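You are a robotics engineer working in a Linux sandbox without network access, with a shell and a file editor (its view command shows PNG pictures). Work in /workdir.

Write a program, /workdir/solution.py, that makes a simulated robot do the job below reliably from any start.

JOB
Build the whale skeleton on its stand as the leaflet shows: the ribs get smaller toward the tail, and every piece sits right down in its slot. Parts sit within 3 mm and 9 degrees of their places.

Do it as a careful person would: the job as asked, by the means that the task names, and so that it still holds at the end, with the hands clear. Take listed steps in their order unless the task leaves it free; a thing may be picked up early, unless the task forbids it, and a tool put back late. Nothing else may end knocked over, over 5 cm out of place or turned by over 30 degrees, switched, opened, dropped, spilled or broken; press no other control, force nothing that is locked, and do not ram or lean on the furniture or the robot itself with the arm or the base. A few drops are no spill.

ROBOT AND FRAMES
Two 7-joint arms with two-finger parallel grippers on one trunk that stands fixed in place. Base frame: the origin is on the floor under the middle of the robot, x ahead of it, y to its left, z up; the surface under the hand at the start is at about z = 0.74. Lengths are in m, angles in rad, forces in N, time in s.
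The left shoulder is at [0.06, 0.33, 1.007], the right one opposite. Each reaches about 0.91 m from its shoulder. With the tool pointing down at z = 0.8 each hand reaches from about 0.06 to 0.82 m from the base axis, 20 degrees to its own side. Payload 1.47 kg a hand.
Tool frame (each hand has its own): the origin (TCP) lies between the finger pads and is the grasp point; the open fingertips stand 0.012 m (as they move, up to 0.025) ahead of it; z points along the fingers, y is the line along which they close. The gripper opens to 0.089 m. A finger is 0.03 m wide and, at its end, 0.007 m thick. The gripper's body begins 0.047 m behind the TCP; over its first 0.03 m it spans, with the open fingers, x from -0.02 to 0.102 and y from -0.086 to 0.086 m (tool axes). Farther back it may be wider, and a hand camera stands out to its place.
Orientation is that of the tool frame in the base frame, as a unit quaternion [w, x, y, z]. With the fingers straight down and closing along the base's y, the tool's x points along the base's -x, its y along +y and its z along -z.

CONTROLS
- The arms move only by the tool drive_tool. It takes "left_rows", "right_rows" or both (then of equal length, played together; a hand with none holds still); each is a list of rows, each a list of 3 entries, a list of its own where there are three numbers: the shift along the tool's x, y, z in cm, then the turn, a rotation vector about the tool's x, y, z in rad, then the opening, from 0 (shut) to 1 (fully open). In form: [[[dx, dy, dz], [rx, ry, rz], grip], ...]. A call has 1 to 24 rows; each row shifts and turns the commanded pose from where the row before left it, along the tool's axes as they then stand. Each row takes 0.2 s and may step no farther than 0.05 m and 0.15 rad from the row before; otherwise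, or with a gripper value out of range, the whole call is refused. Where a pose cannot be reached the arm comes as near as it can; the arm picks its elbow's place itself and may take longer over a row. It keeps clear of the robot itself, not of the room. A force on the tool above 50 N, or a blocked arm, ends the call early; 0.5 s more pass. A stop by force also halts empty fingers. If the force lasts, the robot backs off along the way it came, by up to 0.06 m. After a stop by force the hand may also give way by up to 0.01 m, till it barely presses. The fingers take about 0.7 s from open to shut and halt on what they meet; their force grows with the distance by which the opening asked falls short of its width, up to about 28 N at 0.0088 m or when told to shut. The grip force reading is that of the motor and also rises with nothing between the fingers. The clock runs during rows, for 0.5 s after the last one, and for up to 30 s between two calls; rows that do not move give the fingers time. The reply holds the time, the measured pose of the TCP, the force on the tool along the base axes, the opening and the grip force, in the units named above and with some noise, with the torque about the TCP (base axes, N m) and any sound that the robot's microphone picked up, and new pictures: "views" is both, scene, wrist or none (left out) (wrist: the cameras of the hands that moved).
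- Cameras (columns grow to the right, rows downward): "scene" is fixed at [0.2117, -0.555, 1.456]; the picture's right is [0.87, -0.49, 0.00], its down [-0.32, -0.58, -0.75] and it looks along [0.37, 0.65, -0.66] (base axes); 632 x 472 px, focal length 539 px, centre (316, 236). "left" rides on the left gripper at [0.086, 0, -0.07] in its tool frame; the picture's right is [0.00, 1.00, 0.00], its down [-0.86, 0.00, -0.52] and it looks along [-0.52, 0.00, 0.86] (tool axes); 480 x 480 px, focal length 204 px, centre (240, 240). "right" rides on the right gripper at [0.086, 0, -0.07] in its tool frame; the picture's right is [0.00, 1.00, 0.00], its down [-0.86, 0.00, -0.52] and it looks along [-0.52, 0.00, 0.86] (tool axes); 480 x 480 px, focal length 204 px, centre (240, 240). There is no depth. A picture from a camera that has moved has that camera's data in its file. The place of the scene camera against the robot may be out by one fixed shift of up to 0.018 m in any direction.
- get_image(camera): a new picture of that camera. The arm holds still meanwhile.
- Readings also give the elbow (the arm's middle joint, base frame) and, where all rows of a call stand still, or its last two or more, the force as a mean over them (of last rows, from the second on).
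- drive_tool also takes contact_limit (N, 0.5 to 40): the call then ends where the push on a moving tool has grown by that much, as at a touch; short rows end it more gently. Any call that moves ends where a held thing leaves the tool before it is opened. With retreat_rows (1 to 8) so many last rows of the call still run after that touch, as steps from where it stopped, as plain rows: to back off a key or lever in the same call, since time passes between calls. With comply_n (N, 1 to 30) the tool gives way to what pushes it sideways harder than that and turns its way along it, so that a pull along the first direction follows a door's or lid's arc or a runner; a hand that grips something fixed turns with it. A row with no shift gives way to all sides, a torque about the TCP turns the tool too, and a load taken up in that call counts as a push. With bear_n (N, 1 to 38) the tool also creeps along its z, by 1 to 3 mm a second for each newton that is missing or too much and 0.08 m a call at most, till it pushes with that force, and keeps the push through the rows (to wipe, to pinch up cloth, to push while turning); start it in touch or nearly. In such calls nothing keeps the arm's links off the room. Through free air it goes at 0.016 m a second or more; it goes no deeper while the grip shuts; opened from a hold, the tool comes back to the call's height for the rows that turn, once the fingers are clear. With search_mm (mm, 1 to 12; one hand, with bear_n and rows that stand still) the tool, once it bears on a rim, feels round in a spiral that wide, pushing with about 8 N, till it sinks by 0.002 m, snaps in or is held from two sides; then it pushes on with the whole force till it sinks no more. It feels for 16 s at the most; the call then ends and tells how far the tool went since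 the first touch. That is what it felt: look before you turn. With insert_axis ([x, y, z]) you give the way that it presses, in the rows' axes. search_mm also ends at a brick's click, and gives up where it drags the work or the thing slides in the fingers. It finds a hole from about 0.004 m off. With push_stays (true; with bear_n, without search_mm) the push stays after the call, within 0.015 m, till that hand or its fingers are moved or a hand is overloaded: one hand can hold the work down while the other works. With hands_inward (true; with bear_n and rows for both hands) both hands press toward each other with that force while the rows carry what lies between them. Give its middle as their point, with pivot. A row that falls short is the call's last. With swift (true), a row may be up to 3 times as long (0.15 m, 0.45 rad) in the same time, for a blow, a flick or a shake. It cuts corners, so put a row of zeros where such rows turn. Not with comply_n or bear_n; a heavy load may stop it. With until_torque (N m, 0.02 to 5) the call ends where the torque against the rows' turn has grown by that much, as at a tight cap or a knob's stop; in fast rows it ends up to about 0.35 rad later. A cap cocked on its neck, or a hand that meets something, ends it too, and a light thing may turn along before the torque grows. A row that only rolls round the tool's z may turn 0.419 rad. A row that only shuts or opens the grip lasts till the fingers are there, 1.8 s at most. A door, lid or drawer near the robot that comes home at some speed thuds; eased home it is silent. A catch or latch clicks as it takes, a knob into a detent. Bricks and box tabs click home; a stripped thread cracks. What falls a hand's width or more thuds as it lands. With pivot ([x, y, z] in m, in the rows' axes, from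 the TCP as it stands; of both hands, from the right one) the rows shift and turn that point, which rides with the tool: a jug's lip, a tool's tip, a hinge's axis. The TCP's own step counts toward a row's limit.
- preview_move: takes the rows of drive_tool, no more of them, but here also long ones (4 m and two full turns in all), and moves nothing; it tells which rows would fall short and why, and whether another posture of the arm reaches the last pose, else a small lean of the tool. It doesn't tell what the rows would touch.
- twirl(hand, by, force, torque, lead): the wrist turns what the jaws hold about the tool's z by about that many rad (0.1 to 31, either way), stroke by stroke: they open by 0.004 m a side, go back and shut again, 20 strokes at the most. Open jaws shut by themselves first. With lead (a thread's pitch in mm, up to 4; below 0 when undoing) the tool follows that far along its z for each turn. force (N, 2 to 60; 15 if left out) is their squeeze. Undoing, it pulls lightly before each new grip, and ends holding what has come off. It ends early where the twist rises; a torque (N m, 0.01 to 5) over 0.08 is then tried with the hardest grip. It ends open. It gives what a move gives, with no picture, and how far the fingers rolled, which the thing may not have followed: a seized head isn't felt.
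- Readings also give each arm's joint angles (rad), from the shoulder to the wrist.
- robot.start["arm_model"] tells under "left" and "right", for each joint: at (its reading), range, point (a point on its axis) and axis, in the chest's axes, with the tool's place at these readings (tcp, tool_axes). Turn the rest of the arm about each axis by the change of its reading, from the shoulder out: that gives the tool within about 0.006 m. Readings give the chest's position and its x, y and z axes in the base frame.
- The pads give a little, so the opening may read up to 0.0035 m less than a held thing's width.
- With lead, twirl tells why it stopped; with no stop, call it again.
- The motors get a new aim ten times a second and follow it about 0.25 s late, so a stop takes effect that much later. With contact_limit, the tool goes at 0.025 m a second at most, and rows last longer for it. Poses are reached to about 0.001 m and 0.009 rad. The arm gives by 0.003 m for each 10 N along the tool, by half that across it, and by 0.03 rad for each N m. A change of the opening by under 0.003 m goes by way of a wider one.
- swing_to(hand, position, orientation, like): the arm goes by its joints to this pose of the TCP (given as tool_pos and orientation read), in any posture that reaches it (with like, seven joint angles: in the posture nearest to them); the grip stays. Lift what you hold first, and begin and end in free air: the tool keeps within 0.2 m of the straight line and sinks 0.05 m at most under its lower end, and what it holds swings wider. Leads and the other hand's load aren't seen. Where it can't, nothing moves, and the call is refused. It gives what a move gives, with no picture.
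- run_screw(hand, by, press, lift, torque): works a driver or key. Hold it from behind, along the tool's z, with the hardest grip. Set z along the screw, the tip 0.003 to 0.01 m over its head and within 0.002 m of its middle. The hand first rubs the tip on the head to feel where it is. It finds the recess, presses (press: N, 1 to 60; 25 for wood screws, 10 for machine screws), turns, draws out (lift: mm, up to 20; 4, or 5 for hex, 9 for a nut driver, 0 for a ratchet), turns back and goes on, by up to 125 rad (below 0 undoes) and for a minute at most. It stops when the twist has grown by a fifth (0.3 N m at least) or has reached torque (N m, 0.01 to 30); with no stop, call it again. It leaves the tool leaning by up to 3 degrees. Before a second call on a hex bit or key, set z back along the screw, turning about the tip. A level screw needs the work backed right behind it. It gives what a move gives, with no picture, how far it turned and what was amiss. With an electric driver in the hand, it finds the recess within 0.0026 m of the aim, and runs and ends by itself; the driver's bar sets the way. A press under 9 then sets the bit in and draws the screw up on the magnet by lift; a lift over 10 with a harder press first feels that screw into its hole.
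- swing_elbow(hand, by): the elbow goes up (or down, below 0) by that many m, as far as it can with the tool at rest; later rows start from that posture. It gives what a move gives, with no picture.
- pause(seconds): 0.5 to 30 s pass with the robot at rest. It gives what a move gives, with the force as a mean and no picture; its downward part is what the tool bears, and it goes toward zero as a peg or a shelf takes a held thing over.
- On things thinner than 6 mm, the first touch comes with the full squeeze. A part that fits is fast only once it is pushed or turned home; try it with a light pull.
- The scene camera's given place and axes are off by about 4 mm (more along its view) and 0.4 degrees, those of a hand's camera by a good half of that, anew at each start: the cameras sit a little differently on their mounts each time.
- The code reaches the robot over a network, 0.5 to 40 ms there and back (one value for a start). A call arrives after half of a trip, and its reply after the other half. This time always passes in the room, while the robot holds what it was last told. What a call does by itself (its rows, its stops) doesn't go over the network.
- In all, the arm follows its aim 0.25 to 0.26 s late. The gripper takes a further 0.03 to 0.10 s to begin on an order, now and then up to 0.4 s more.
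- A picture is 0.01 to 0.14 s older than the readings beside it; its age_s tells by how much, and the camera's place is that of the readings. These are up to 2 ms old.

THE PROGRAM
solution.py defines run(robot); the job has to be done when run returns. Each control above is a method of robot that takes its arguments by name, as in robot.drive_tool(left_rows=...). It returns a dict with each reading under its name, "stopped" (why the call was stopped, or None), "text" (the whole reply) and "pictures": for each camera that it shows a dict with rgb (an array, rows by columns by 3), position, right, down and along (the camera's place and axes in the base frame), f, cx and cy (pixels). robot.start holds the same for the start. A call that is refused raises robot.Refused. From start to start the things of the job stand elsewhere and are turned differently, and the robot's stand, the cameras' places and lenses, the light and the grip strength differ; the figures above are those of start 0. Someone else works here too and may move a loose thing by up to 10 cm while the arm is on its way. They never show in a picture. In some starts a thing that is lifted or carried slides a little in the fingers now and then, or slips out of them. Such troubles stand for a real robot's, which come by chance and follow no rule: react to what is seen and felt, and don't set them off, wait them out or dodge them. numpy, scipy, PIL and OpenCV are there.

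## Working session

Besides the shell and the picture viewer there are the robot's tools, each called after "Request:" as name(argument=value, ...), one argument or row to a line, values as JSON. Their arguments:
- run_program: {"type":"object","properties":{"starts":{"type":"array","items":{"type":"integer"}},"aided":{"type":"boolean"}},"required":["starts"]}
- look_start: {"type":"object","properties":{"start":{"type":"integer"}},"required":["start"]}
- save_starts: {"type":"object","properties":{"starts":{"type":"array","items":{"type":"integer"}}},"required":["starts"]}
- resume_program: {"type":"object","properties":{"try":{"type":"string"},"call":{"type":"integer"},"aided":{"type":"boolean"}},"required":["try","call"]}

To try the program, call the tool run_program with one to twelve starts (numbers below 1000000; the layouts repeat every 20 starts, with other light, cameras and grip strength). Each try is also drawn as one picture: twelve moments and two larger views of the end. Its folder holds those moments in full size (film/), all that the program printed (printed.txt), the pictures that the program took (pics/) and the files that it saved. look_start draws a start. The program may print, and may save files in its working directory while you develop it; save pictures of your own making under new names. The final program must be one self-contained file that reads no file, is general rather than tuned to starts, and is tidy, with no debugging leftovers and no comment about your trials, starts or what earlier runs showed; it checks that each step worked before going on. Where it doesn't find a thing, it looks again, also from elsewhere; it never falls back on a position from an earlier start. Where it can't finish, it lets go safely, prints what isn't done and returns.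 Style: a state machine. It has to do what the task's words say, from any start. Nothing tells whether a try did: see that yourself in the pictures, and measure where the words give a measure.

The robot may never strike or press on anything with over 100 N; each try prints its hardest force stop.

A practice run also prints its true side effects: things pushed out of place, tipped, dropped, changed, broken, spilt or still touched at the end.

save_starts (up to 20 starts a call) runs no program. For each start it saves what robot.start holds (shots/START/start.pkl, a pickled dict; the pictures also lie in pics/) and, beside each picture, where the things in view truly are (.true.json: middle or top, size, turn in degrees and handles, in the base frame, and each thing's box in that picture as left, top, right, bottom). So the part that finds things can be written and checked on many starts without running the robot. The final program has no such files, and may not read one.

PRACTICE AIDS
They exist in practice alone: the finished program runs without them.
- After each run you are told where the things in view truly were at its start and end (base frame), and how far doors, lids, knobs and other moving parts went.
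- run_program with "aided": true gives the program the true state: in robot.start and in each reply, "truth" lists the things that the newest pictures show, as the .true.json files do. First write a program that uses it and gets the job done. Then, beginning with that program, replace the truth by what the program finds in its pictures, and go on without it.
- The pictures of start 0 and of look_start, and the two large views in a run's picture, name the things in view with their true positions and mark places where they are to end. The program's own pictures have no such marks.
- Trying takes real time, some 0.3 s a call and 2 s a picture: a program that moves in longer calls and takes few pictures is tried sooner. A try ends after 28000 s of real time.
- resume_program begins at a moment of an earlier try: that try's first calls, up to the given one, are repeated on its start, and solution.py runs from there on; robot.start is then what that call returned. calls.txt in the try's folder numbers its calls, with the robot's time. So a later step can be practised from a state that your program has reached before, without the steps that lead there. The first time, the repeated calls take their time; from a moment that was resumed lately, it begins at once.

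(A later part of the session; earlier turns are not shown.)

```bash
cd /workdir && cat src/g_view.py src/h_fit.py src/j_scene.py
```

```text
# ---------------------------------------------------------------- pictures

OPPONENT = np.array([unit(np.array(row, float)) for row in ((1, 1, 1), (1, -1, 0), (1, 1, -2))], np.float32)


def sample(image, pixels, interpolation=cv2.INTER_LINEAR):
    """The image's values at a grid of places."""
    return cv2.remap(image, (pixels - 0.5).astype(np.float32), None, interpolation, borderMode=cv2.BORDER_REPLICATE)


def ramp(values, low, high):
    return np.clip((values - low) / (high - low), 0, 1)


def tones(rgb):
    """Per pixel, the logarithms of red over green, of green over blue, and of green."""
    red, green, blue = np.log(cv2.GaussianBlur(rgb, (0, 0), 0.6) + 4).transpose(2, 0, 1)
    return np.dstack([red - green, green - blue, green])


class View:
    """A picture from a hand's camera."""

    PALM_SLOPE = 0.73  # below this the gripper's body fills the picture

    def __init__(self, arm, picture):
        self.arm = arm
        axes = np.array([picture[key] for key in ('right', 'down', 'along')], float).T
        self.tool = frame(arm.pose[:3, 3], Rotation.from_matrix(axes @ CAMERA[:3, :3].T).as_matrix())
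        self.focal, self.centre = picture['f'], np.array([picture['cx'], picture['cy']])
        self.rgb = np.asarray(picture['rgb'], np.float32)
        self.fingers = hand_boxes(arm.width)[:14]
        self.limits = np.array([self.rgb.shape[1] - 4, self.centre[1] + self.PALM_SLOPE * self.focal])

    def camera(self, mount=None):
        return nudged(self.tool @ CAMERA, (self.arm.mount if mount is None else mount)[:6])

    @property
    def eye(self):
        return self.camera()[:3, 3]

    def project(self, points, mount=None):
        mount = self.arm.mount if mount is None else mount
        local = transform(invert(self.camera(mount)), points)
        return self.centre + self.focal * (1 + mount[6]) * local[..., :2] / np.maximum(local[..., 2:], 1.0)

    def rays(self, pixels):
        slopes = (pixels - self.centre) / (self.focal * (1 + self.arm.mount[6]))
        return np.c_[slopes, np.ones(len(slopes))] @ self.camera()[:3, :3].T

    def on_level(self, pixels, height):
        """Where the rays through the pixels meet a level plane."""
        rays = self.rays(pixels)
        return self.eye + rays * (height - self.eye[2]) / np.minimum(rays[:, 2:], -0.05)

    def behind_fingers(self, points):
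        eye = transform(invert(self.tool), self.eye)
        sight = transform(invert(self.tool), points)[:, None, None] - eye + 1e-9
        shares = (self.fingers - eye) / sight
        enter, leave = shares.min(axis=2).max(axis=2), shares.max(axis=2).min(axis=2)
        return ((enter < leave) & (enter < 1) & (leave > 0)).any(axis=1)

    def sees(self, points, pieces=()):
        """Which points are in the picture, with neither the hand nor one of the pieces in front."""
        pixels, eye = self.project(points), self.eye
        seen = ((pixels > 4) & (pixels < self.limits)).all(axis=1)
        seen[seen] = ~self.behind_fingers(points[seen])
        sights = unit(points - eye)
        for piece in pieces:
            to_middle = piece.middle - eye
            if not (seen & (np.linalg.norm(np.cross(sights, to_middle), axis=1) < piece.kind.radius)).any():
                continue
            inverse = invert(piece.pose)
            for plate in piece.kind.plates:
                seen[seen] = ~plate.blocks(transform(inverse, points[seen]), transform(inverse, eye))
        return seen

    def uncovered(self, pieces=()):
        """A mask of the pixels that show neither the hand nor one of the pieces."""
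        covered = np.zeros(self.rgb.shape[:2], np.uint8)
        covered[int(self.limits[1]):] = 1
        for corners in box_corners(self.fingers):
            cv2.fillConvexPoly(covered, cv2.convexHull(self.project(transform(self.tool, corners)).astype(np.int32)), 1)
        for piece in pieces:
            for plate in piece.kind.plates:
                for z in np.linspace(plate.bottom, plate.top, 4):
                    loops = [transform(piece.pose @ shift(z=z), np.pad(loop, ((0, 0), (0, 1)))) for loop in plate.loops]
                    cv2.fillPoly(covered, [self.project(loop).astype(np.int32) for loop in loops], 1)
        return cv2.dilate(covered, np.ones((3, 3)), borderValue=1) == 0

    def colours(self):
        """How much each pixel looks like each material, judged against the mat's tone."""
        red, yellow, light = (tones(self.rgb) - self.arm.mat_tone).transpose(2, 0, 1)
        pale = ramp(yellow - 0.73 * red + 0.06 * light, -0.25, -0.19)
        darker = cv2.morphologyEx(light, cv2.MORPH_BLACKHAT, cv2.getStructuringElement(cv2.MORPH_ELLIPSE, (41, 41)))
        grey = ramp(red - yellow, 0.08, 0.2) * ramp(red, 0.36, 0.3) * ramp(yellow, 0.06, 0.0)
        return {'mat': ramp(np.hypot(red, yellow), 0.16, 0.1),
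                'wood': ramp(red, 0.12, 0.26) * ramp(yellow, 0.02, 0.08) * pale,
                'stained': ramp(red, 0.26, 0.34) * (1 - pale),
                'black': np.maximum(grey, ramp(darker, 0.25, 0.7) * ramp(red + yellow, 0.6, 0.45))}

    def standing_out(self):
        """How much each pixel differs from its wider surroundings."""
        difference = tones(self.rgb) - tones(np.float32(cv2.medianBlur(np.uint8(self.rgb), 51)))
        return ramp(np.linalg.norm(difference * [3, 3, 1], axis=2), 0.12, 0.28)

    def covered_by(self, pose, half_size):
        """A mask of the pixels in which a level rectangle lies."""
        pixels = np.indices(self.rgb.shape[1::-1]).T.reshape(-1, 2) + 0.5
        inside = np.abs(transform(invert(pose), self.on_level(pixels, pose[2, 3]))[:, :2]) < half_size
        return inside.all(axis=1).reshape(self.rgb.shape[:2])

    def grain(self):
        """Per pixel, the products xx, xy and yy of the gradient, which level off at clear edges."""
        smooth = cv2.GaussianBlur(self.rgb, (0, 0), 0.6) @ OPPONENT.T * np.float32([0.5, 1.5, 1.5])
        x, y = (cv2.Sobel(smooth, cv2.CV_32F, *order, scale=1 / 8) for order in ((1, 0), (0, 1)))
        products = np.dstack([(a * b).sum(axis=2) for a, b in ((x, x), (x, y), (y, y))])
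        return products / (products[..., :1] + products[..., 2:] + (1.5 + 0.06 * smooth[..., :1]) ** 2)

# ---------------------------------------------------------------- fitting shapes to pictures

RANDOM = np.random.default_rng(0)
BRIGHTNESS_WEIGHT = {'wood': 0.4, 'black': 0.8, 'stained': 0.1}  # the base's edges have a dark bevel


def motions(steps):
    """A pose for each row of shifts and rotation vectors."""
    poses = np.tile(np.eye(4), (len(steps), 1, 1))
    poses[:, :3, :3], poses[:, :3, 3] = Rotation.from_rotvec(steps[:, 3:]).as_matrix(), steps[:, :3]
    return poses


def transform_each(poses, points):
    return points @ poses[:, :3, :3].swapaxes(1, 2) + poses[:, None, :3, 3]


class Leeway:
    """How far something may have moved: spreads along and about the axes of a pivot frame."""

    def __init__(self, pivot, shifts, turns):
        self.pivot = pivot
        self.spread = np.maximum(np.r_[shifts, np.radians(turns)], 1e-5)

    def motions(self, deviations):
        """The motions, in the robot's frame, for deviations that are counted in spreads."""
        return self.pivot @ motions(np.atleast_2d(deviations) * self.spread) @ invert(self.pivot)


class Outline:
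    """Points on those edges of a piece that a view shows, and where the picture has them."""

    SPACING = 2.5  # pixels
    SHARED_ERROR = 0.15  # the part of a point's variance that all points of its edge have in common

    def __init__(self, view, piece, others):
        self.view, self.colour = view, piece.kind.colour
        starts, ends = transform(piece.pose, piece.kind.edges[:2])
        first, second = piece.kind.edges[2:] @ piece.pose[:3, :3].T
        first_faces, second_faces = (((view.eye - starts) * normals).sum(axis=1) > 0 for normals in (first, second))
        outer = first_faces != second_faces
        shown = outer | first_faces & ((first * second).sum(axis=1) < 0.6)
        lengths = np.linalg.norm(view.project(ends) - view.project(starts), axis=1)
        counts = (np.minimum(lengths, 600) / self.SPACING).astype(int) * shown
        edge = np.repeat(np.arange(len(counts)), counts)
        share = (np.arange(len(edge)) - np.repeat(np.cumsum(counts) - counts, counts) + 0.5) / counts[edge]
        points = starts[edge] + share[:, None] * (ends - starts)[edge]
        seen = view.sees(points, others)
        self.points, self.edge, self.outer = points[seen], edge[seen], outer[edge[seen]]
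        self.pixels = view.project(self.points)
        along, outward = (view.project(self.points + 0.01 * unit(direction)[self.edge]) - self.pixels
                          for direction in (ends - starts, first + second))
        self.tangents = unit(along)
        normals = self.tangents[:, ::-1] * [1, -1]
        self.normals = normals * np.sign((normals * outward).sum(axis=1) + 1e-12)[:, None]

    def __len__(self):
        return len(self.points)

    def agreement(self, moves, step=1):
        """For each motion, how many of the points lie on edges of the right direction and colour."""
        pixels = self.view.project(transform_each(moves, self.points[::step]))
        normals, outer = self.normals[::step], self.outer[::step]
        x, y = normals.T
        edge = (sample(self.view.grain, pixels) * np.c_[1.5 * x * x - 0.5, 3 * x * y, 1.5 * y * y - 0.5]).sum(axis=2)
        inside, outside = (sample(self.view.colours[self.colour], pixels + side * outer[:, None] * normals)
                           for side in (-1.6, 1.6))
        return len(self) * (edge * (0.3 + 0.7 * inside) + 0.4 * (inside - outside) + 0.3 * (inside - 1)).mean(axis=1)

    def measure(self, reach):
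        """Finds the picture's edge within reach pixels of each point, and how much to trust it."""
        steps = np.arange(-reach - 1, reach + 1.01, 0.25)
        lines = self.pixels[:, None] + steps[:, None] * self.normals[:, None]
        profiles = sum(sample(self.view.rgb, lines + aside * self.tangents[:, None], cv2.INTER_CUBIC)
                       for aside in (-0.8, 0, 0.8)) / 3 @ OPPONENT.T * [BRIGHTNESS_WEIGHT[self.colour], 1, 1]
        slopes = np.linalg.norm(profiles[:, 6:] - profiles[:, :-6], axis=2)
        before, here, after, steps = slopes[:, :-2], slopes[:, 1:-1], slopes[:, 2:], steps[4:-4]
        peaks = np.where((here >= before) & (here > after), here * np.exp(-0.5 * (steps / (0.6 * reach)) ** 2), 0)
        best = np.arange(len(self)), peaks.argmax(axis=1)
        bend = np.minimum(before[best] - 2 * here[best] + after[best], -1e-6)
        offsets = steps[best[1]] + np.clip(0.125 * (before[best] - after[best]) / bend, -0.25, 0.25)
        self.found = self.pixels + offsets[:, None] * self.normals
        _, near = cKDTree(self.pixels).query(self.found, k=[min(k, len(self)) for k in range(1, 6)])
        parallel = np.abs((self.normals[near] * self.normals[:, None]).sum(axis=2)) > 0.8
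        to_rival = np.abs(((self.found[:, None] - self.pixels[near]) * self.normals[near]).sum(axis=2))
        lead = np.where(parallel & (self.edge[near] != self.edge[:, None]), to_rival, 99).min(axis=1) - np.abs(offsets)
        self.weights = (peaks[best] > 0) * ramp(here[best], 2, 10) * ramp(lead, 0, 2.5)
        self.weights /= 1 + self.SHARED_ERROR * np.bincount(self.edge, self.weights)[self.edge]

    def errors(self, move, mount=None):
        return ((self.view.project(transform(move, self.points), mount) - self.found) * self.normals).sum(axis=1)


def outlines_of(views, pieces, others=(), reach=None):
    outlines = [Outline(view, piece, [*pieces, *others]) for view in views for piece in pieces]
    outlines = [outline for outline in outlines if len(outline) > 3]
    for outline in outlines if reach else ():
        outline.measure(reach)
    return outlines


def robust_solve(errors, weights, start, tolerance):
    """Least squares on pixel errors, for unknowns that are counted in spreads of their prior."""
    unknowns = start.copy()
    first = errors(unknowns)
    jacobian = np.array([errors(unknowns + 1e-3 * step) - first for step in np.eye(len(start))]).T / 1e-3
    for _ in range(6):
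        left = first + jacobian @ (unknowns - start)
        weighted = jacobian.T * weights / (1 + (left / tolerance) ** 2) / (0.25 + tolerance ** 2)
        information = weighted @ jacobian + np.eye(len(start))
        unknowns -= np.linalg.solve(information, weighted @ left + unknowns)
    return unknowns, np.linalg.inv(information)


class Fit:
    """The one motion of some pieces, within a leeway, that best agrees with the views."""

    STRAYING = 0.004  # what a squared spread of deviation costs, against the share of agreeing points

    def __init__(self, views, pieces, leeway, others=(), tries=3):
        self.views, self.pieces, self.leeway = views, pieces, leeway
        self.others = [other for other in others if other not in pieces]
        results = [self.refine(start) for start in self.rough_starts(tries)]
        self.score, self.count, deviations, covariance = max(
            results, key=lambda result: result[0] - self.STRAYING * result[2] @ result[2])
        self.motion = leeway.motions(deviations)[0]
        self.pose = self.motion @ pieces[0].pose
        self.deviation = deviations * leeway.spread
        self.doubt = np.sqrt(np.diag(covariance)) * leeway.spread

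    def rough_starts(self, count):
        """A few distinct deviations that agree best with the pictures."""
        outlines = outlines_of(self.views, self.pieces, self.others)
        points = np.vstack([outline.points for outline in outlines] + [self.leeway.pivot[:3, 3]])

        def ranked(pool):
            moves = self.leeway.motions(pool)
            agreement = sum(outline.agreement(moves, 1 + len(points) // 500) for outline in outlines) / len(points)
            return pool[np.argsort(self.STRAYING * (pool ** 2).sum(axis=1) - agreement)]

        pool = RANDOM.normal(size=(500, 6)) * RANDOM.uniform(0.1, 1.5, (500, 1))
        for width in (0.35, 0.15):
            pool = ranked(pool)[:25]
            pool = np.vstack([pool, (pool + width * RANDOM.normal(size=(10, 25, 6))).reshape(-1, 6)])
        pool = ranked(pool)[:100]
        places = transform_each(self.leeway.motions(pool), points[::10])
        chosen = [0]
        for k in range(len(pool)):
            if len(chosen) < count and np.linalg.norm(places[chosen] - places[k], axis=2).mean(axis=1).min() > 1.5:
                chosen.append(k)
        return pool[chosen]

    def refine(self, deviations):
        def move(unknowns):
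            return self.leeway.motions(unknowns)[0] @ invert(motion)

        for reach in (2.5, 1.75, 1.25):
            motion = self.leeway.motions(deviations)[0]
            moved = [Piece(piece.kind, motion @ piece.pose) for piece in self.pieces]
            outlines = outlines_of(self.views, moved, self.others, reach)
            if not outlines:
                return 0.0, 0, np.zeros(6), np.eye(6)
            deviations, covariance = robust_solve(
                lambda unknowns: np.concatenate([outline.errors(move(unknowns)) for outline in outlines]),
                np.concatenate([outline.weights for outline in outlines]), deviations, reach / 4)
        count = sum(map(len, outlines))
        score = sum(outline.agreement(move(deviations)[None])[0] for outline in outlines) / (count + 10)
        return score, count, deviations, covariance


MOUNT_SPREAD = np.array([2.5, 2.5, 2.5, 0.004, 0.004, 0.004, 0.004])


def calibrate(views, arms, base):
    """Finds how the cameras sit on their mounts, with the base's pose. Tells the share of edge points that fit."""
    leeway, first_pose = Leeway(base.pose, (5, 5, 5), (0.02, 0.02, 3)), base.pose

    def unpack(unknowns):
        return leeway.motions(unknowns[:6])[0] @ first_pose, dict(zip(arms, unknowns[6:].reshape(-1, 7) * MOUNT_SPREAD))

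    def errors(unknowns):
        pose, mounts = unpack(unknowns)
        return np.concatenate([outline.errors(pose @ invert(base.pose), mounts[outline.view.arm]) for outline in outlines])

    unknowns = np.concatenate([np.zeros(6)] + [arm.mount / MOUNT_SPREAD for arm in arms])
    for reach in (6, 4, 3, 2, 1.5, 1.5):
        outlines = outlines_of(views, [base], (), reach)
        unknowns, _ = robust_solve(errors, np.concatenate([outline.weights for outline in outlines]), unknowns, reach / 4)
        share = np.mean(np.abs(errors(unknowns)) < 0.6)
        base.pose, mounts = unpack(unknowns)
        for arm in arms:
            arm.mount = mounts[arm]
    return share

# ---------------------------------------------------------------- what is known of the table

class Scene:
    """The mat, the base, the racks, and the pieces that are not in a hand."""

    def __init__(self, mat, base):
        self.mat, self.base = mat, base
        self.pieces, self.racks = [], []
        self.unseen = 120.0  # how high over the mat things may stand that are not found yet

    def things(self):
        return [self.base, *self.pieces, *self.racks]

    def stand(self):
        """The base and all that is seated on it."""
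        return [self.base] + [piece for piece in self.pieces if piece.step]

    def whale(self):
        """The spine and all that is seated on it."""
        return [piece for piece in self.pieces if piece.step and piece.kind is not LEG]

    def space(self, without=None):
        points = np.vstack([thing.surface for thing in self.things() if thing is not without])
        return Space(self.mat, points, self.mat.pose[2, 3] + self.unseen)

    def on_base(self, *point):
        return transform(self.base.pose, np.array(point, float))

    def on_mat(self, *point):
        return transform(self.mat.pose, np.array(point, float))

    def move_stand(self, motion):
        for piece in self.stand():
            piece.pose = motion @ piece.pose

    def take_stock(self, views, kinds):
        """Finds the pieces in their racks, the largest first."""
        hulls = {colour: Hull(views, colour, self.mat, self.mat.pose, self.mat.half_size, self.unseen + 10, [self.base])
                 for colour in {kind.colour for kind in kinds}}
        for kind in sorted(kinds, key=lambda kind: -kind.radius):
            flat = kind in FLAT_KINDS
            piece = find_piece(views, hulls[kind.colour], kind, [self.base, *self.pieces], [LYING if flat else STANDING])
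            if piece:
                hulls[kind.colour].clear(piece)
                self.pieces.append(piece)
                self.racks += [] if flat else [rails_of(piece)]
                if kind is SPINE and piece.pose[:3, 0] @ self.base.pose[:3, 1] < 0:
                    self.base.pose = self.base.pose @ turn('z', 180)
        self.unseen = 0.0

    def search(self, views, centre, kind):
        """A piece of the kind that is not known yet, lying anyhow round a point of the mat; None if there is none."""
        half_size = np.full(2, 110 + kind.radius)
        hull = Hull(views, kind.colour, self.mat, frame(centre - 10 * UP), half_size, 190, [self.base, *self.pieces])
        return find_piece(views, hull, kind, [self.base, *self.pieces], [STANDING, LYING, LEANING, ANYHOW])

    def fit(self, views, pieces, point, shifts, turns, held=()):
        """Fits pieces as one, with a leeway along the base's axes and about a point."""
        return Fit(views, pieces, Leeway(frame(point, self.base.pose[:3, :3]), shifts, turns), [*self.things(), *held])

    def follow_stand(self, views, point, play, held=()):
        """Takes the stand to where the views show it, within some play of where it was. Tells whether they show it."""
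        fit = self.fit(views, self.stand(), point, (play, play, 0.05), (0, 0, 0.4 * play), held)
        if fit.score > 0.25:
            self.move_stand(fit.motion)
        return fit.score > 0.25

    def dip(self, views, end, held=()):
        """By how many degrees the whale dips at its head (end 1) or its tail (end -1)."""
        fit = self.fit(views, self.whale(), self.on_base(0, end * LEG_PLACE, LEG_HEIGHT), (0.5, 0.3, 0.2), (3, 0.3, 0.3), held)
        return -end * np.degrees(fit.deviation[3])

    def fit_seated(self, views, piece, slack=1):
        turns = slack * min(1.5, 100 / piece.kind.radius) * np.ones(3)
        return self.fit(views, [piece], piece.pose[:3, 3], slack * np.array([0.7, 0.7, 3]), turns)
```

```bash
cd /workdir && cat src/i_find.py; cat dev/hooks.py; cat dev/replay.py; cat dev/load.py; cat tmp/x2.py
```

```text
# ---------------------------------------------------------------- finding things

TABLE_HEIGHT = 740.0  # roughly, as the task gives it


def largest_region(mask):
    labels, count = ndimage.label(mask)
    return labels == 1 + np.argmax(np.bincount(labels.ravel(), minlength=2)[1:]) if count else mask


def find_mat_tone(view):
    """The tone of the largest green patch in the picture; None if there is none."""
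    tone = tones(view.rgb)
    lit = view.uncovered() & (tone[..., 2] > 3.2)
    if lit.sum() < 5000:
        return None
    patch = largest_region(lit & (tone[..., 0] < min(np.percentile(tone[lit, 0], 4) + 0.1, -0.08)))
    return np.median(tone[patch], axis=0) if patch.sum() > 4000 else None


def level_map(views, colour, height, cell):
    """Points on a level plane within the arms' reach, and the share of the views that show the colour there."""
    points = np.mgrid[0:1100:cell, -900:900:cell, 0:1].transpose(1, 2, 3, 0)[:, :, 0] + height * UP
    votes, count = np.zeros((2, *points.shape[:2]))
    for view in views:
        pixels = view.project(points)
        usable = sample(np.float32(view.uncovered()), pixels) * (np.linalg.norm(points - view.eye, axis=2) < 750)
        votes += usable * sample(view.colours[colour], pixels)
        count += usable
    return points, votes / np.maximum(count, 0.9)


def bounding_rectangle(points):
    """The pose, with y along the longer sides and to the robot's left, and the half size of a box round level points."""
    middle, size, degrees = cv2.minAreaRect(np.float32(points[:, :2]))
    degrees = (degrees + 90 * (size[0] > size[1]) + 90) % 180 - 90
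    return shift(*middle, points[0, 2]) @ turn('z', degrees), np.sort(size) / 2


class Mat:
    def __init__(self, pose, half_size):
        self.pose, self.half_size = pose, half_size


def find_mat(views, height):
    points, share = level_map(views, 'mat', height, 4)
    region = largest_region(ndimage.binary_opening(ndimage.binary_closing(share > 0.45, iterations=3), iterations=3))
    return Mat(*bounding_rectangle(points[region])) if region.sum() > 4000 else None


def find_base(views, mat):
    """The base: the stained patch on the mat that best fits its shape; None if none does."""
    fits = []
    for view in views:
        points, share = level_map([view], 'stained', mat.pose[2, 3] + BASE_HEIGHT, 3)
        on_mat = (np.abs(transform(invert(mat.pose), points)[..., :2]) < mat.half_size + 20).all(axis=2)
        region = largest_region(ndimage.binary_opening(on_mat & (share > 0.4), iterations=2))
        if region.sum() > 1000:
            pose = bounding_rectangle(points[region])[0]
            fits.append(Fit(views, [Piece(BASE, pose)], Leeway(pose, (8, 10, 8), (0.02, 0.02, 3))))
    best = max(fits, key=lambda fit: fit.score, default=None)
    return Piece(BASE, best.pose) if best and best.score > 0.3 else None


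class Rest:
    """A family of poses at rest: an attitude, how far it may tilt, and how high over the mat its lowest point may be."""

    def __init__(self, attitude, tilt, lift):
        self.attitude, self.tilt, self.lift = attitude, tilt, lift

    def orientations(self, count):
        yaws = Rotation.from_rotvec(RANDOM.uniform(0, 2 * np.pi, (count, 1)) * UP)
        tilts = Rotation.from_rotvec(RANDOM.normal(0, np.radians(self.tilt), (count, 3)) * (1 - UP))
        flips = Rotation.from_rotvec(np.pi * RANDOM.integers(2, size=(count, 1)) * [0, 1, 0])
        return (yaws * tilts).as_matrix() @ self.attitude[:3, :3] @ flips.as_matrix()


STANDING = Rest(ACROSS, 0, 0)
LYING = Rest(np.eye(4), 0, BASE_HEIGHT)
LEANING = Rest(np.eye(4), 15, BASE_HEIGHT)
ANYHOW = Rest(np.eye(4), 80, 150)


class Hull:
    """The cells of a box in which all views could have something of one colour, other than the known pieces."""

    CELL = 2.5

    def __init__(self, views, colour, mat, floor, half_size, height, known):
        self.mat = mat
        self.corner = floor @ shift(*-half_size) @ np.diag([self.CELL] * 3 + [1])
        shape = (np.r_[2 * half_size, height] / self.CELL).astype(int)
        cells = np.indices(shape, np.int16).reshape(3, -1).T
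        misses, count = np.zeros((2, len(cells)), np.float32)
        for view in views:
            pixels = view.project(transform(self.corner, cells + 0.5))
            column, row = np.clip(pixels, 0, np.array(view.rgb.shape[1::-1]) - 1).astype(int).T
            usable = view.uncovered([piece for piece in known if piece.kind.colour == colour])[row, column]
            evidence = view.colours[colour] * np.maximum(view.covered_by(mat.pose, mat.half_size - 5), view.standing_out)
            misses += usable * (1 - evidence[row, column])
            count += usable
            alive = misses < 4
            cells, misses, count = cells[alive], misses[alive], count[alive]
        self.cells = np.zeros(shape, np.float32)
        self.cells[tuple(cells.T)] = np.exp(-(misses / (0.5 + 0.08 * count)) ** 2) * ramp(count, 1, 3)
        for piece in known:
            self.clear(piece)

    def index(self, points):
        cells = np.floor(transform(np.linalg.inv(self.corner), points)).astype(int)
        inside = ((cells >= 0) & (cells < self.cells.shape)).all(axis=-1)
        return tuple(np.moveaxis(cells * inside[..., None], -1, 0)), inside

    def clear(self, piece):
        """Takes a piece, and a little round it, out of the hull."""
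        taken = np.zeros(self.cells.shape, bool)
        taken[self.index(transform(piece.pose, piece.kind.surface))[0]] = True
        self.cells[ndimage.maximum_filter(taken, 3)] = 0

    def candidates(self, kind, rest, count):
        """Distinct poses of one family in which the kind fills the hull best."""
        filled = transform(self.corner, np.argwhere(self.cells > 0.5) + 0.5)
        if len(filled) < 10:
            return []
        smooth = ndimage.gaussian_filter(self.cells, 0.6)
        inner, outer = template(kind, rest)

        def fill(poses, points):
            index, inside = self.index(transform_each(poses, points))
            return (smooth[index] * inside).mean(axis=1)

        def scores(poses):
            lowest = transform_each(poses, kind.edges[0])[..., 2].min(axis=1) - self.mat.pose[2, 3]
            misplaced = np.maximum(0, np.maximum(-lowest - 1, lowest - rest.lift - 1))
            return fill(poses, inner) - 0.7 * fill(poses, outer) - 0.05 * misplaced

        poses = np.tile(np.eye(4), (300000, 1, 1))
        poses[:, :3, :3] = RANDOM.choice(rest.orientations(20000), len(poses))
        poses[:, :3, 3] = RANDOM.choice(filled, len(poses)) - (poses[:, :3, :3] @ RANDOM.choice(inner, len(poses))[..., None])[..., 0]
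        if rest is STANDING:
            poses[:, 2, 3] = self.mat.pose[2, 3] - kind.surface[:, 1].min()
        for points, keep in ((inner[:6], 40000), (inner[6:26], 8000)):
            poses = poses[np.argsort(-fill(poses, points))[:keep]]
        poses = poses[np.argsort(-scores(poses))[:300]]
        best = scores(poses)
        freedom = np.array([0.7, 0.7, 0.7 * (rest.lift > 0), *np.array([rest.tilt > 0, rest.tilt > 0, 1]) / kind.radius])
        for width in np.geomspace(3, 0.7, 40):
            steps = motions(width * freedom * RANDOM.normal(size=(len(poses), 6)) * (RANDOM.random((len(poses), 6)) < 0.6))
            middles = transform_each(poses, kind.middle[None])[:, 0]
            steps[:, :3, 3] += middles - (steps[:, :3, :3] @ middles[..., None])[..., 0]
            trial_scores = scores(steps @ poses)
            better = trial_scores > best
            poses[better], best[better] = (steps @ poses)[better], trial_scores[better]
        chosen = []
        for pose in poses[np.argsort(-best)[:np.sum(best > 0.2)]]:
            if len(chosen) < count and all(mismatch(kind, pose, other) > 5 for other in chosen):
                chosen.append(pose)
        return chosen


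def template(kind, rest):
    """Points on a piece and points just round it, without those that rails would hide."""
    plate = kind.plates[0]
    rim, normals = plate.rim(2.0)
    band = rim + 5 * normals
    band = band[cKDTree(rim).query(band)[0] > 4]
    lowest = rim[:, 1].min() + RAIL_HEIGHT if rest is STANDING else -np.inf
    return (np.pad(RANDOM.choice(points[points[:, 1] > lowest], 70), ((0, 0), (0, 1))) for points in (plate.inside(1.0), band))


def mismatch(kind, first, second):
    """How far the corners of a piece move between two poses, as the root of the mean square."""
    corners = kind.edges[0]
    return min(np.sqrt(np.mean(np.sum((transform(first @ twin, corners) - transform(second, corners)) ** 2, axis=1)))
               for twin in kind.twins)


def fit_loose(views, piece, shifts, turns, others):
    """Fits a piece that is not held, in the views nearest to it."""
    nearest = sorted((view for view in views if view.sees(piece.middle[None])[0]),
                     key=lambda view: np.linalg.norm(view.eye - piece.middle))[:8]
    return Fit(nearest, [piece], Leeway(frame(piece.middle), shifts, turns), others)


def find_piece(views, hull, kind, known, rests):
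    """A piece of one kind in the hull, checked against the edges in the views; None if there is none."""
    yaw = np.degrees(3 / kind.radius) + 1
    fits = []
    for rest in rests:
        tilt = 1.5 if rest is STANDING else 2 * yaw
        for pose in hull.candidates(kind, rest, 4):
            piece = Piece(kind, pose)
            rails = [rails_of(piece)] if rest is STANDING else []
            fit = fit_loose(views, piece, (3, 3, 4 if rest.lift else 1), (tilt, tilt, yaw), known + rails)
            facing = sum(abs(unit(view.eye - piece.middle) @ fit.pose[:3, 2]) > 0.25 for view in fit.views)
            if fit.count > 100 and facing and not any(
                    other.kind is kind and mismatch(kind, fit.pose, other.pose) < 4 for other in known):
                fits.append(fit)
                if fit.score > 0.62 and rest is STANDING:
                    break
        if any(fit.score > 0.62 for fit in fits):
            break
    best = max(fits, key=lambda fit: fit.score, default=None)
    return Piece(kind, best.pose) if best and best.score > 0.5 else None

import sys as _sys, io as _io, traceback as _tb, base64 as _b64
np.set_printoptions(suppress=True,precision=2,linewidth=220)
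_G=globals()
def _dump(b):
    names={id(v):k for k,v in _G.items() if isinstance(v,(Kind,type)) and (isinstance(v,Kind) or v.__module__==Kind.__module__)}
    class P(_pickle.Pickler):
        def persistent_id(s,o): return 'robot' if o is b.arms[0].robot else names.get(id(o))
    f=_io.BytesIO();d={k:v for k,v in b.__dict__.items() if not callable(v)};d['overviews']=[];P(f).dump(d);return f.getvalue()
def _load(b,data):
    rob=b.arms[0].robot
    class U(_pickle.Unpickler):
        def persistent_load(s,k): return rob if k=='robot' else _G[k]
    b.__dict__.update(U(_io.BytesIO(data)).load())
TR=[];SNAP={}
def tr(*a): TR.append(' '.join(str(x) for x in a))
def instrument(b,rec):
    def now():
        for l in rec.log[::-1]:
            if isinstance(l[2],dict) and 't' in l[2]: return l[2]['t']
    def wrap(name):
        f=getattr(b,name)
        def g():
            n=len(rec.log)-1;tr(f'[{n} {now():.0f}s] {name}',(b.step.name if b.step and name in('approach','relay') else ''));rec.note('state',name)
            if name not in('overview','survey'): SNAP[n,name]=_dump(b)
            if name=='approach':
                q=b.grasp;tr(f"      {q.arm.side} cost {q.cost:.2f} lean {lean(q.take):.0f} {lean(q.put):.0f} yaw {lean_and_yaw(q.take)[1]:.0f} {lean_and_yaw(q.put)[1]:.0f} w {q.width} open {q.opening} tool {q.tool[:3,3]} at {q.piece.middle}")
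            try: return f()
            except Setback as s: tr('   !! SETBACK',s,'->',s.state,'tcp',b.arm.pose[:3,3],'q',np.round(np.degrees(b.arm.posture)));raise
        setattr(b,name,g)
    for name in STATES:
        if hasattr(b,name): wrap(name)
    init=getattr(Fit,'_orig',Fit.__init__);Fit._orig=init
    def fit(s,views,pieces,*a,**k):
        init(s,views,pieces,*a,**k);fr=_sys._getframe(1)
        if fr.f_code.co_name in('fit','<genexpr>','fit_loose'): fr=fr.f_back
        tr(f"      fit {fr.f_code.co_name:12} {pieces[0].kind.name[:10]:10} v{len(views)} s{s.score:5.2f} n{s.count:<4} {s.deviation[:3]} {np.degrees(s.deviation[3:])}"+(f" at {s.pose[:3,3]}" if fr.f_code.co_name=='find_piece' else ''))
    Fit.__init__=fit
    look=getattr(Arm,'_orig',Arm.look);Arm._orig=look
    def lk(a):
        v=look(a);v.call=len(rec.log)-1;s=f"    pic {v.call} {a.side[0]} {a.pose[:3,3]} err {(a.pose-a.aim)[:3,3]} w{a.width:.1f}"
        T=rec.truth or []
        if a.grasp:
            mid=b.held().middle
            for t in sorted([t for t in T if a.grasp.piece.kind.name in t['name']],key=lambda t:np.linalg.norm(np.array(t['centre'])*1000-mid))[:1]:
                z=b.held().surface[:,2];bb=b.held().surface;s+=f" | held true-model {np.array(t['centre'])*1000-(bb.min(0)+bb.max(0))/2} tilt {t['tilt']}"
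        s+=''.join(f" | spine {t['centre']} tilt {t['tilt']}" for t in T if 'spine' in t['name'] and t['tilt'] and t['centre'][2]>.8)
        tr(s);return v
    Arm.look=lk
    def wrap_pass(name):
        pl=getattr(b,name)
        def pass_ledge(*a):
            q=b.grasp;nom=b.scene.base.pose@b.step.seat;before=(b.held().pose-nom)[:3,3];r=pl(*a)
            tr(f"    [{len(rec.log)-1}] ledge {a[0]} {'ok' if r else 'MISS'} held-seat {before} -> {(b.held().pose-nom)[:3,3]} goal-seat {(q.goal-nom)[:2,3]}");return r
        setattr(b,name,pass_ledge)
    wrap_pass('pass_by_touch');wrap_pass('pass_by_sight')
STATES='overview survey seek find_stand choose approach grip lift carry align insert verify examine dropped blocked put_back press_spine inspect give_up relay set_aside'.split()
RESUME=None
def dev_setup(b,rec): b.SETBACKS_A_STEP=4
def run(robot):
    rec=Recorder(robot)
    try:
        if RESUME:
            b=Builder.__new__(Builder);a=Arm.__new__(Arm);a.robot=rec;b.arms=[a];_load(b,_b64.b64decode(RESUME[1]))
        else: b=Builder(rec)
        instrument(b,rec);dev_setup(b,rec)
        b.run(RESUME[0] if RESUME else 'overview')
    except Exception: print(_tb.format_exc());tr(_tb.format_exc())
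    finally:
        rec.save();open('trace.txt','w').write('\n'.join(TR)+'\n');_pickle.dump(SNAP,open('snap.pkl','wb'));print('calls',len(rec.log),'real',round(rec.log[-1][3]))
# offline replay of a logged run (same code => same decisions)
exec(open('/workdir/dev/load.py').read())
exec(open('/workdir/dev/recorder.py').read());exec(open('/workdir/dev/hooks.py').read())
class Refused(Exception): pass
class EndOfLog(Exception): pass
class Replay:
    Refused=Refused
    def __init__(s,run,at=0):
        s.log,s.notes=getlog(run);s.start=unpack(s.log[0][2]);s.i=at
    def __getattr__(s,name):
        def call(**kw):
            s.i+=1
            if s.i>=len(s.log) or s.log[s.i][0]!=name: raise EndOfLog(f'{s.i} {name}')
            r=s.log[s.i][2]
            if isinstance(r,str): raise Refused(r)
            return unpack(r)
        return call
def rundir(run): return glob.glob(f'/workdir/runs/{run}*')[0]
def snaps(run): return pickle.load(open(rundir(run)+'/snap.pkl','rb'))
def restore(run,call,state=None,rep=None):
    "builder as it was at the last state entry at or before this call"
    S=snaps(run);key=[k for k in S if k[0]<=call and state in(None,k[1])][-1]
    rep=rep or Replay(run);rep.i=key[0];rec=Recorder(rep);b=Builder.__new__(Builder);a=Arm.__new__(Arm);a.robot=rec;b.arms=[a];_load(b,S[key]);b.rec=rec;b.rep=rep;b.key=key;return b
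def view_at(b,call):
    log=b.rep.log;side=log[call][1]['camera'];a=[a for a in b.arms if a.side==side][0]
    last=[l[2] for l in log[:call] if isinstance(l[2],dict) and 't' in l[2]][-1];keep=(a.pose,a.width,a.posture);a.read(last)
    v=View(a,unpack(log[call][2])['pictures'][side]);v.call=call;v.truth=log[call][2].get('truth');a.pose,a.width,a.posture=keep;return v
def pic_calls(b,lo=0,hi=1e9): return [i for i,l in enumerate(b.rep.log) if l[0]=='get_image' and lo<=i<=hi]
import glob,pickle,time,sys,os
for _f in sorted(glob.glob('/workdir/src/[a-y]_*.py')): exec(compile(open(_f).read(),_f,'exec'))
exec(open('/workdir/dev/layout.py').read())
np.set_printoptions(suppress=True,precision=2,linewidth=200)
def unpack(r):
    if isinstance(r,dict) and r.get('pictures'):
        r=dict(r);r['pictures']={k:dict(p,rgb=cv2.imdecode(p['rgb'],1)) for k,p in r['pictures'].items()}
    return r
def getlog(run): return pickle.load(open(glob.glob(f'/workdir/runs/{run}*')[0]+'/log.pkl','rb'))
def rpose(r,h):
    w,x,y,z=r[h+'_orientation'];return frame(np.array(r[h+'_tool_pos'])*1000,Rotation.from_quat([x,y,z,w]).as_matrix())
def pics(run):
    "list of dicts: tag, side, picture, last reply, piece note, truth"
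    log,notes=getlog(run);out=[];piece=None
    for n in notes:
        if n[1]=='piece': piece=n[2:]
        if n[1]=='pic':
            i=n[0]-1;last=[l[2] for l in log[:i] if isinstance(l[2],dict) and 't' in l[2]][-1]
            out.append(dict(i=i,tag=n[2],side=n[3],raw=log[i][2],last=last,piece=piece,truth=log[i][2].get('truth')))
    return out,log[0][2],notes
def rgb_of(p): return cv2.imdecode(p['raw']['pictures'][p['side']]['rgb'],1)
def bright(im,g=0.7): return (255*(im/255.)**g).astype(np.uint8)
def sheet(ims,n,path='/workdir/tmp/a.png',scale=1):
    ims=[cv2.resize(i,None,fx=scale,fy=scale,interpolation=cv2.INTER_AREA if scale<1 else cv2.INTER_CUBIC) for i in ims]
    while len(ims)%n: ims.append(ims[0]*0)
    cv2.imwrite(path,np.vstack([np.hstack(ims[i:i+n]) for i in range(0,len(ims),n)])[...,::-1])
class FakeArm:
    def __init__(s,side): s.side=side;s.mount=np.zeros(7)
class Data:
    def __init__(s,run):
        s.P,s.start,s.notes=pics(run);s.arms={h:FakeArm(h) for h in ('left','right')};s.cache={}
        s.M=[n[2] for n in s.notes if n[1]=='M'][0]
        s.mat,s.half,s.base,s.pieces=known_layout(s.M)
    def idx(s,*tags): return [k for k,p in enumerate(s.P) if p['tag'] in tags]
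    def view(s,k):
        if k not in s.cache:
            p=s.P[k];a=s.arms[p['side']];a.pose=rpose(p['last'],a.side);a.width=p['last'][a.side+'_gripper_width']*1000
            s.cache[k]=View(a,dict(p['raw']['pictures'][a.side],rgb=rgb_of(p)))
        return s.cache[k]
def overlay(v,pieces,z=2,others=(),crop=None,g=0.6):
    im=cv2.resize(bright(v.rgb,g),None,fx=z,fy=z,interpolation=cv2.INTER_CUBIC);allp=[]
    for p in pieces:
        A,B,n1,n2=p.kind.edges;eye=transform(invert(p.pose),v.camera()[:3,3])
        f1=((eye-A)*n1).sum(1)>0;f2=((eye-A)*n2).sum(1)>0
        for a,b,s1,s2,m1,m2 in zip(A,B,f1,f2,n1,n2):
            if not(s1!=s2 or (s1 and m1@m2<0.6)): continue
            X=transform(p.pose,np.linspace(a,b,int(np.linalg.norm(b-a)*1.0)+2));X=X[v.sees(X,list(pieces)+list(others))]
            uv=(v.project(X)*z).astype(int);im[uv[:,1],uv[:,0]]=(255,0,0) if s1!=s2 else (0,120,255);allp.append(uv)
    if crop:
        u=np.vstack(allp) if allp and sum(map(len,allp)) else np.array([[240*z,240*z]]);c=np.clip((u.min(0)+u.max(0))//2,crop//2,480*z-crop//2);im=im[c[1]-crop//2:c[1]+crop//2,c[0]-crop//2:c[0]+crop//2]
    return im
def prep(D):
    for side,a in D.arms.items():
        v=[D.view(k) for k in D.idx('overview') if D.P[k]['side']==side][0];t=tones(v.rgb)[:380].reshape(-1,3);a.mat_tone=np.median(t[(t[:,0]<-0.15)&(t[:,2]>3.5)],axis=0)
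    base=Piece(BASE,D.base@shift(1.5,-1,1.5)@turn('z',0.7));V=[D.view(k) for k in D.idx('cal','survey')]
    q=calibrate(V,list(D.arms.values()),base);D.fitbase=base;return q
def dev6(a,b):
    s=offset(frame(a[:3,3],a[:3,:3]),b);return np.r_[b[:3,3]-a[:3,3],np.degrees(a[:3,:3]@s[3:])]
def state_at(D,k):
    "pieces as the blind run believed them at picture k: (others incl. base and rails, current piece at its rack, note)"
    i=D.P[k]['i'];ps=[Piece(p.kind,p.pose) for p in D.pieces];cur=None;note=None;R=[rails_of(p) for p in ps if p.kind not in FLAT_KINDS]
    for n in D.notes:
        if n[0]>i+1: break
        if n[1]=='piece' and n[0]<=i:
            if cur is not None and cur in ps: cur.pose=note[5];cur.step=note[2]
            cur=min(ps,key=lambda p:np.abs(p.pose-n[3]).sum());note=n
        if n[1]=='lost' and cur in ps: ps.remove(cur)
    return [p for p in ps if p is not cur]+[D.fitbase]+R,cur,note
exec(open('/workdir/dev/load.py').read())
import sys
run=sys.argv[1];lo,hi=int(sys.argv[2]),int(sys.argv[3])
log,_=getlog(run)
for i in range(lo,hi+1):
    n,kw,r,_t=log[i]
    if n=='get_image': print(i,'pic');continue
    if isinstance(r,str): print(i,n,'REFUSED',r);continue
    side=kw.get('hand') or [k for k in kw if 'rows' in k][0][:-5]
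    rows=kw.get(side+'_rows',[])
    P=rpose(r,side)
    extra=[l for l in r['text'].split('\n') if not l.startswith(('t:','left_','right_','chest','left j','right j'))]
    print(i,n,len(rows),'sum',np.round(np.sum([x[0] for x in rows],0)*10,1) if rows else '',{k:v for k,v in kw.items() if 'rows' not in k and k not in('like','position','orientation')},f"t{r['t']}",P[:3,3],'yaw %.1f lean %.1f'%(lean_and_yaw(P)[1],lean(P)),'F',r[side+'_force'],'w',r[side+'_gripper_width'],'q',np.round(np.degrees(r[side+'_joint angles']),1),' '.join(extra)[:400])
```

```bash
cd /workdir && grep -n "" runs/015_start3/trace.txt | sed -n '/^[0-9]*:\[28[0-9]/,/^[0-9]*:\[332/p' | tail -42 | cut -d: -f2-; echo ======; tail -75 runs/015_start10/trace.txt | head -50
```

```text
[289 506s] lift 
    pic 291 l [681.8  20.2 854.5] err [-0.2  -0.32  0.3 ] w11.8 | held true-model [ 0.23 -0.28  0.86] tilt 0
      fit see_held     flipper pi v1 s 0.87 n233  [-0.03 -0.12 -0.3 ] [ 0.18 -0.03  0.2 ]
[291 507s] carry 
[293 515s] align 
    pic 294 l [586.3 207.7 937.8] err [ 1.13 -0.05  0.39] w11.8 | held true-model [-0.32 -0.47  0.33] tilt 0
      fit see_held     flipper pi v1 s 0.82 n233  [ 0.01  0.05 -0.13] [-0.05 -0.    0.05]
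      fit follow_stand base       v1 s 0.69 n1402 [ 0.08  0.67 -0.01] [-0.    0.   -0.09]
      fit align        small rib  v1 s 0.65 n1181 [-0.05  0.02 -0.  ] [-0.    0.   -0.01]
[294 515s] insert 
    pic 297 l [585.1 208.2 921.9] err [-0.01 -0.16  0.47] w11.8 | held true-model [-0.17 -1.    0.12] tilt 0
      fit dip          small rib  v1 s 0.66 n1269 [ 0.12  0.13 -0.1 ] [-0.17  0.07 -0.05]
    [297] ledge 24 ok held-seat [-0.36 -0.   26.01] -> [-0.16 -0.1  20.61] goal-seat [-0.05  0.02]
    pic 300 l [585.2 208.2 907.5] err [-0.03 -0.23 -0.01] w11.8 | held true-model [-0.27 -1.    0.52] tilt 0
      fit dip          small rib  v1 s 0.67 n1381 [ 0.16  0.02 -0.11] [-0.18  0.1   0.01]
    [300] ledge 10 ok held-seat [-0.06 -0.1  11.81] -> [-0.06 -0.1   6.21] goal-seat [-0.05  0.02]
[303 527s] verify 
    pic 304 l [585.4 208.1 954.3] err [ 0.17 -0.34  0.51] w18.3
      fit follow_stand base       v1 s 0.71 n1446 [-0.01 -0.12 -0.01] [-0.  0. -0.]
      fit fit_seated   flipper pi v1 s 0.74 n178  [-0.37 -0.17  0.32] [-0.05 -0.01 -0.31]
[304 527s] choose 
[304 527s] approach wide tail bone in notch 9
      left cost 0.28 lean 0 1 yaw 0 90 w 12 open 26 tool [-0.   35.55 -8.  ] at [479.84 260.23 768.83]
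    pic 308 l [472.1 259.8 848.1] err [-0.15 -0.09 -0.59] w26.1
      fit approach     wide tail  v1 s 0.66 n65   [ 0.23  0.11 -0.01] [-0.08  0.1  -0.02]
[308 535s] grip 
[311 540s] lift 
    pic 313 l [471.2 260.7 819. ] err [-0.6   0.45  0.4 ] w12.0 | held true-model [-0.49  0.06 -0.47] tilt 0
      fit see_held     wide tail  v1 s 0.74 n103  [-0.1  -0.03 -0.24] [-0.06  0.1  -0.05]
[313 542s] carry 
[315 548s] align 
    pic 316 l [584.7  49.5 941.9] err [-0.08  0.98 -0.16] w12.0 | held true-model [0.3  0.17 0.32] tilt 0
      fit see_held     wide tail  v1 s 0.49 n102  [-0.01 -0.03 -0.92] [0.   0.03 0.  ]
      fit follow_stand base       v1 s 0.63 n1569 [-0.34 -0.53  0.01] [0.   0.   0.05]
      fit align        flipper pi v1 s 0.56 n1232 [-0.98  0.26  0.03] [ 0.   -0.   -0.03]
[316 548s] insert 
    [318] ledge 24 ok held-seat [-1.6  -0.19 25.95] -> [-0.6   0.21 15.15] goal-seat [-0.98  0.26]
    [322] ledge 10 MISS held-seat [-0.8   0.31 14.92] -> [ 0.64  0.27 15.21] goal-seat [-0.98  0.26]
    [326] ledge 10 MISS held-seat [-1.14  2.36 17.48] -> [-0.44  1.36 15.28] goal-seat [-0.98  1.91]
    [331] ledge 10 MISS held-seat [-1.34 -1.24 18.38] -> [-1.14 -1.24 15.38] goal-seat [-0.99 -1.39]
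   !! SETBACK the piece does not go in -> align tcp [581.9  47.2 941.2] q [ 24.  25.   5.  87.  -2.  68. 120.]
[332 569s] align 
======
[296 506s] verify 
    pic 297 l [484.2 159.2 953.3] err [-0.38  0.35 -0.88] w17.9
      fit follow_stand base       v1 s 0.79 n1454 [-0.41 -0.15 -0.06] [0.   0.   0.11]
      fit fit_seated   flipper pi v1 s 0.84 n169  [-0.44 -0.07 -0.94] [ 0.23  0.13 -0.58]
[297 506s] choose 
[297 506s] approach wide tail bone in notch 9
      left cost 0.28 lean 0 0 yaw -0 90 w 12 open 26 tool [ 0.   35.55  8.  ] at [379.63 209.99 768.54]
    pic 301 l [371. 208. 848.] err [-1.2  -1.71 -0.41] w25.9
      fit approach     wide tail  v1 s 0.70 n69   [-0.12  0.06  0.02] [-0.04 -0.06  0.25]
[301 514s] grip 
[304 520s] lift 
    pic 306 l [372.1 210.4 818.3] err [ 0.3   0.46 -0.4 ] w12.1 | held true-model [ 0.19 -0.6   0.58] tilt 1
      fit see_held     wide tail  v1 s 0.80 n98   [-0.01 -0.1  -0.2 ] [0.03 0.23 0.04]
[306 521s] carry 
[308 528s] align 
    pic 309 l [484.3  -1.7 942.4] err [ 0.32 -0.25 -0.03] w12.1 | held true-model [-0.25 -0.06  0.24] tilt 0
      fit see_held     wide tail  v1 s 0.60 n98   [-0.04 -0.03 -0.29] [ 0.    0.02 -0.  ]
      fit follow_stand base       v1 s 0.61 n1469 [-0.07 -0.85 -0.06] [-0.    0.   -0.06]
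      fit align        flipper pi v1 s 0.30 n1175 [-1.65 -0.92 -0.02] [-0.   -0.    0.25]
[309 528s] insert 
    [311] ledge 24 ok held-seat [-1.86 -0.44 25.52] -> [-0.81 -1.39 14.51] goal-seat [-1.66 -0.92]
    [313] ledge 10 MISS held-seat [-1.   -0.89 14.41] -> [-1.15 -0.94 14.7 ] goal-seat [-1.66 -0.92]
    [316] ledge 10 MISS held-seat [-1.86 -2.64 16.73] -> [-1.36 -3.34 14.73] goal-seat [-1.66 -2.58]
    [319] ledge 10 MISS held-seat [-1.76  1.26 17.13] -> [-0.76  1.46 14.73] goal-seat [-1.66  0.74]
   !! SETBACK the piece does not go in -> align tcp [481.3  -0.8 942.6] q [ 23.  14.  16. 104.  -4.  63. 131.]
[320 544s] align 
    pic 321 l [481.3  -0.8 942.6] err [-1.01  0.74  0.48] w12.1 | held true-model [ 0.24  0.01 -0.24] tilt 1
      fit see_held     wide tail  v1 s 0.73 n96   [0.31 0.02 2.18] [ 0.14 -5.98  0.18]
      fit follow_stand base       v1 s 0.23 n1431 [-1.96 -0.36 -0.02] [-0.  -0.   0.5]
   !! SETBACK the stand is not where it was -> find_stand tcp [481.3  -0.8 942.6] q [ 23.  14.  16. 104.  -4.  63. 131.]
[321 544s] find_stand 
    pic 323 l [432.7  74.2 966.7] err [0.03 0.11 1.57] w12.1 | held true-model [-4.01  3.72  2.49] tilt 14
    pic 326 l [448.4  24.4 966.2] err [-0.35  0.24  1.07] w12.1 | held true-model [-4.61 -2.56  1.99] tilt 14
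      fit follow_stand base       v2 s 0.46 n2984 [-2.67  0.44 -0.08] [-0.   -0.   -0.21]
[326 557s] carry 
[328 567s] align 
    pic 329 l [480.2  -3.8 944.3] err [-0.77  0.64  0.13] w12.1 | held true-model [0.2  0.71 3.15] tilt 6
      fit see_held     wide tail  v1 s 0.65 n96   [ 0.23 -0.08 -0.14] [ 0.07 -0.6  -0.02]
      fit follow_stand base       v1 s 0.15 n1484 [-1.84 -2.39 -0.01] [-0.    0.    0.35]
   !! SETBACK the stand is not where it was -> find_stand tcp [480.2  -3.8 944.3] q [ 46.  17.  -7.  99.  -2.  69. 130.]
[329 567s] find_stand 
    pic 331 l [430.1  76.1 965.2] err [0.1  1.56 0.15] w12.1 | held true-model [-3.29  3.81  2.96] tilt 14
    pic 334 l [446.   25.6 966.5] err [-0.08  0.99  1.45] w12.1 | held true-model [-4.   -2.49  2.65] tilt 14
      fit follow_stand base       v2 s 0.08 n3067 [-8.09 -2.65 -0.03] [-0.   -0.    0.77]
    pic 336 l [486.2  17.2 980.4] err [ 0.21  1.26 -0.01] w12.1 | held true-model [ 0.51 -2.14  2.85] tilt 1
    pic 338 l [525.5  65.6 980.8] err [0.25 1.12 0.39] w12.1 | held true-model [1.36 0.38 2.48] tilt 0
    pic 340 l [477.7 106.5 980.1] err [ 0.43  0.8  -0.31] w12.1 | held true-model [0.31 2.25 3.14] tilt 1
      fit find_base    base       v5 s 0.50 n1451 [ 1.49 -0.12 -0.04] [ 0.    0.   -0.04]
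      fit find_base    base       v5 s 0.50 n1451 [ 3.35 -0.01 -0.03] [ 0.   0.  -1.1]
      fit find_base    base       v5 s 0.50 n1451 [-1.51 11.88 -0.04] [ 0.    0.   -0.03]
```

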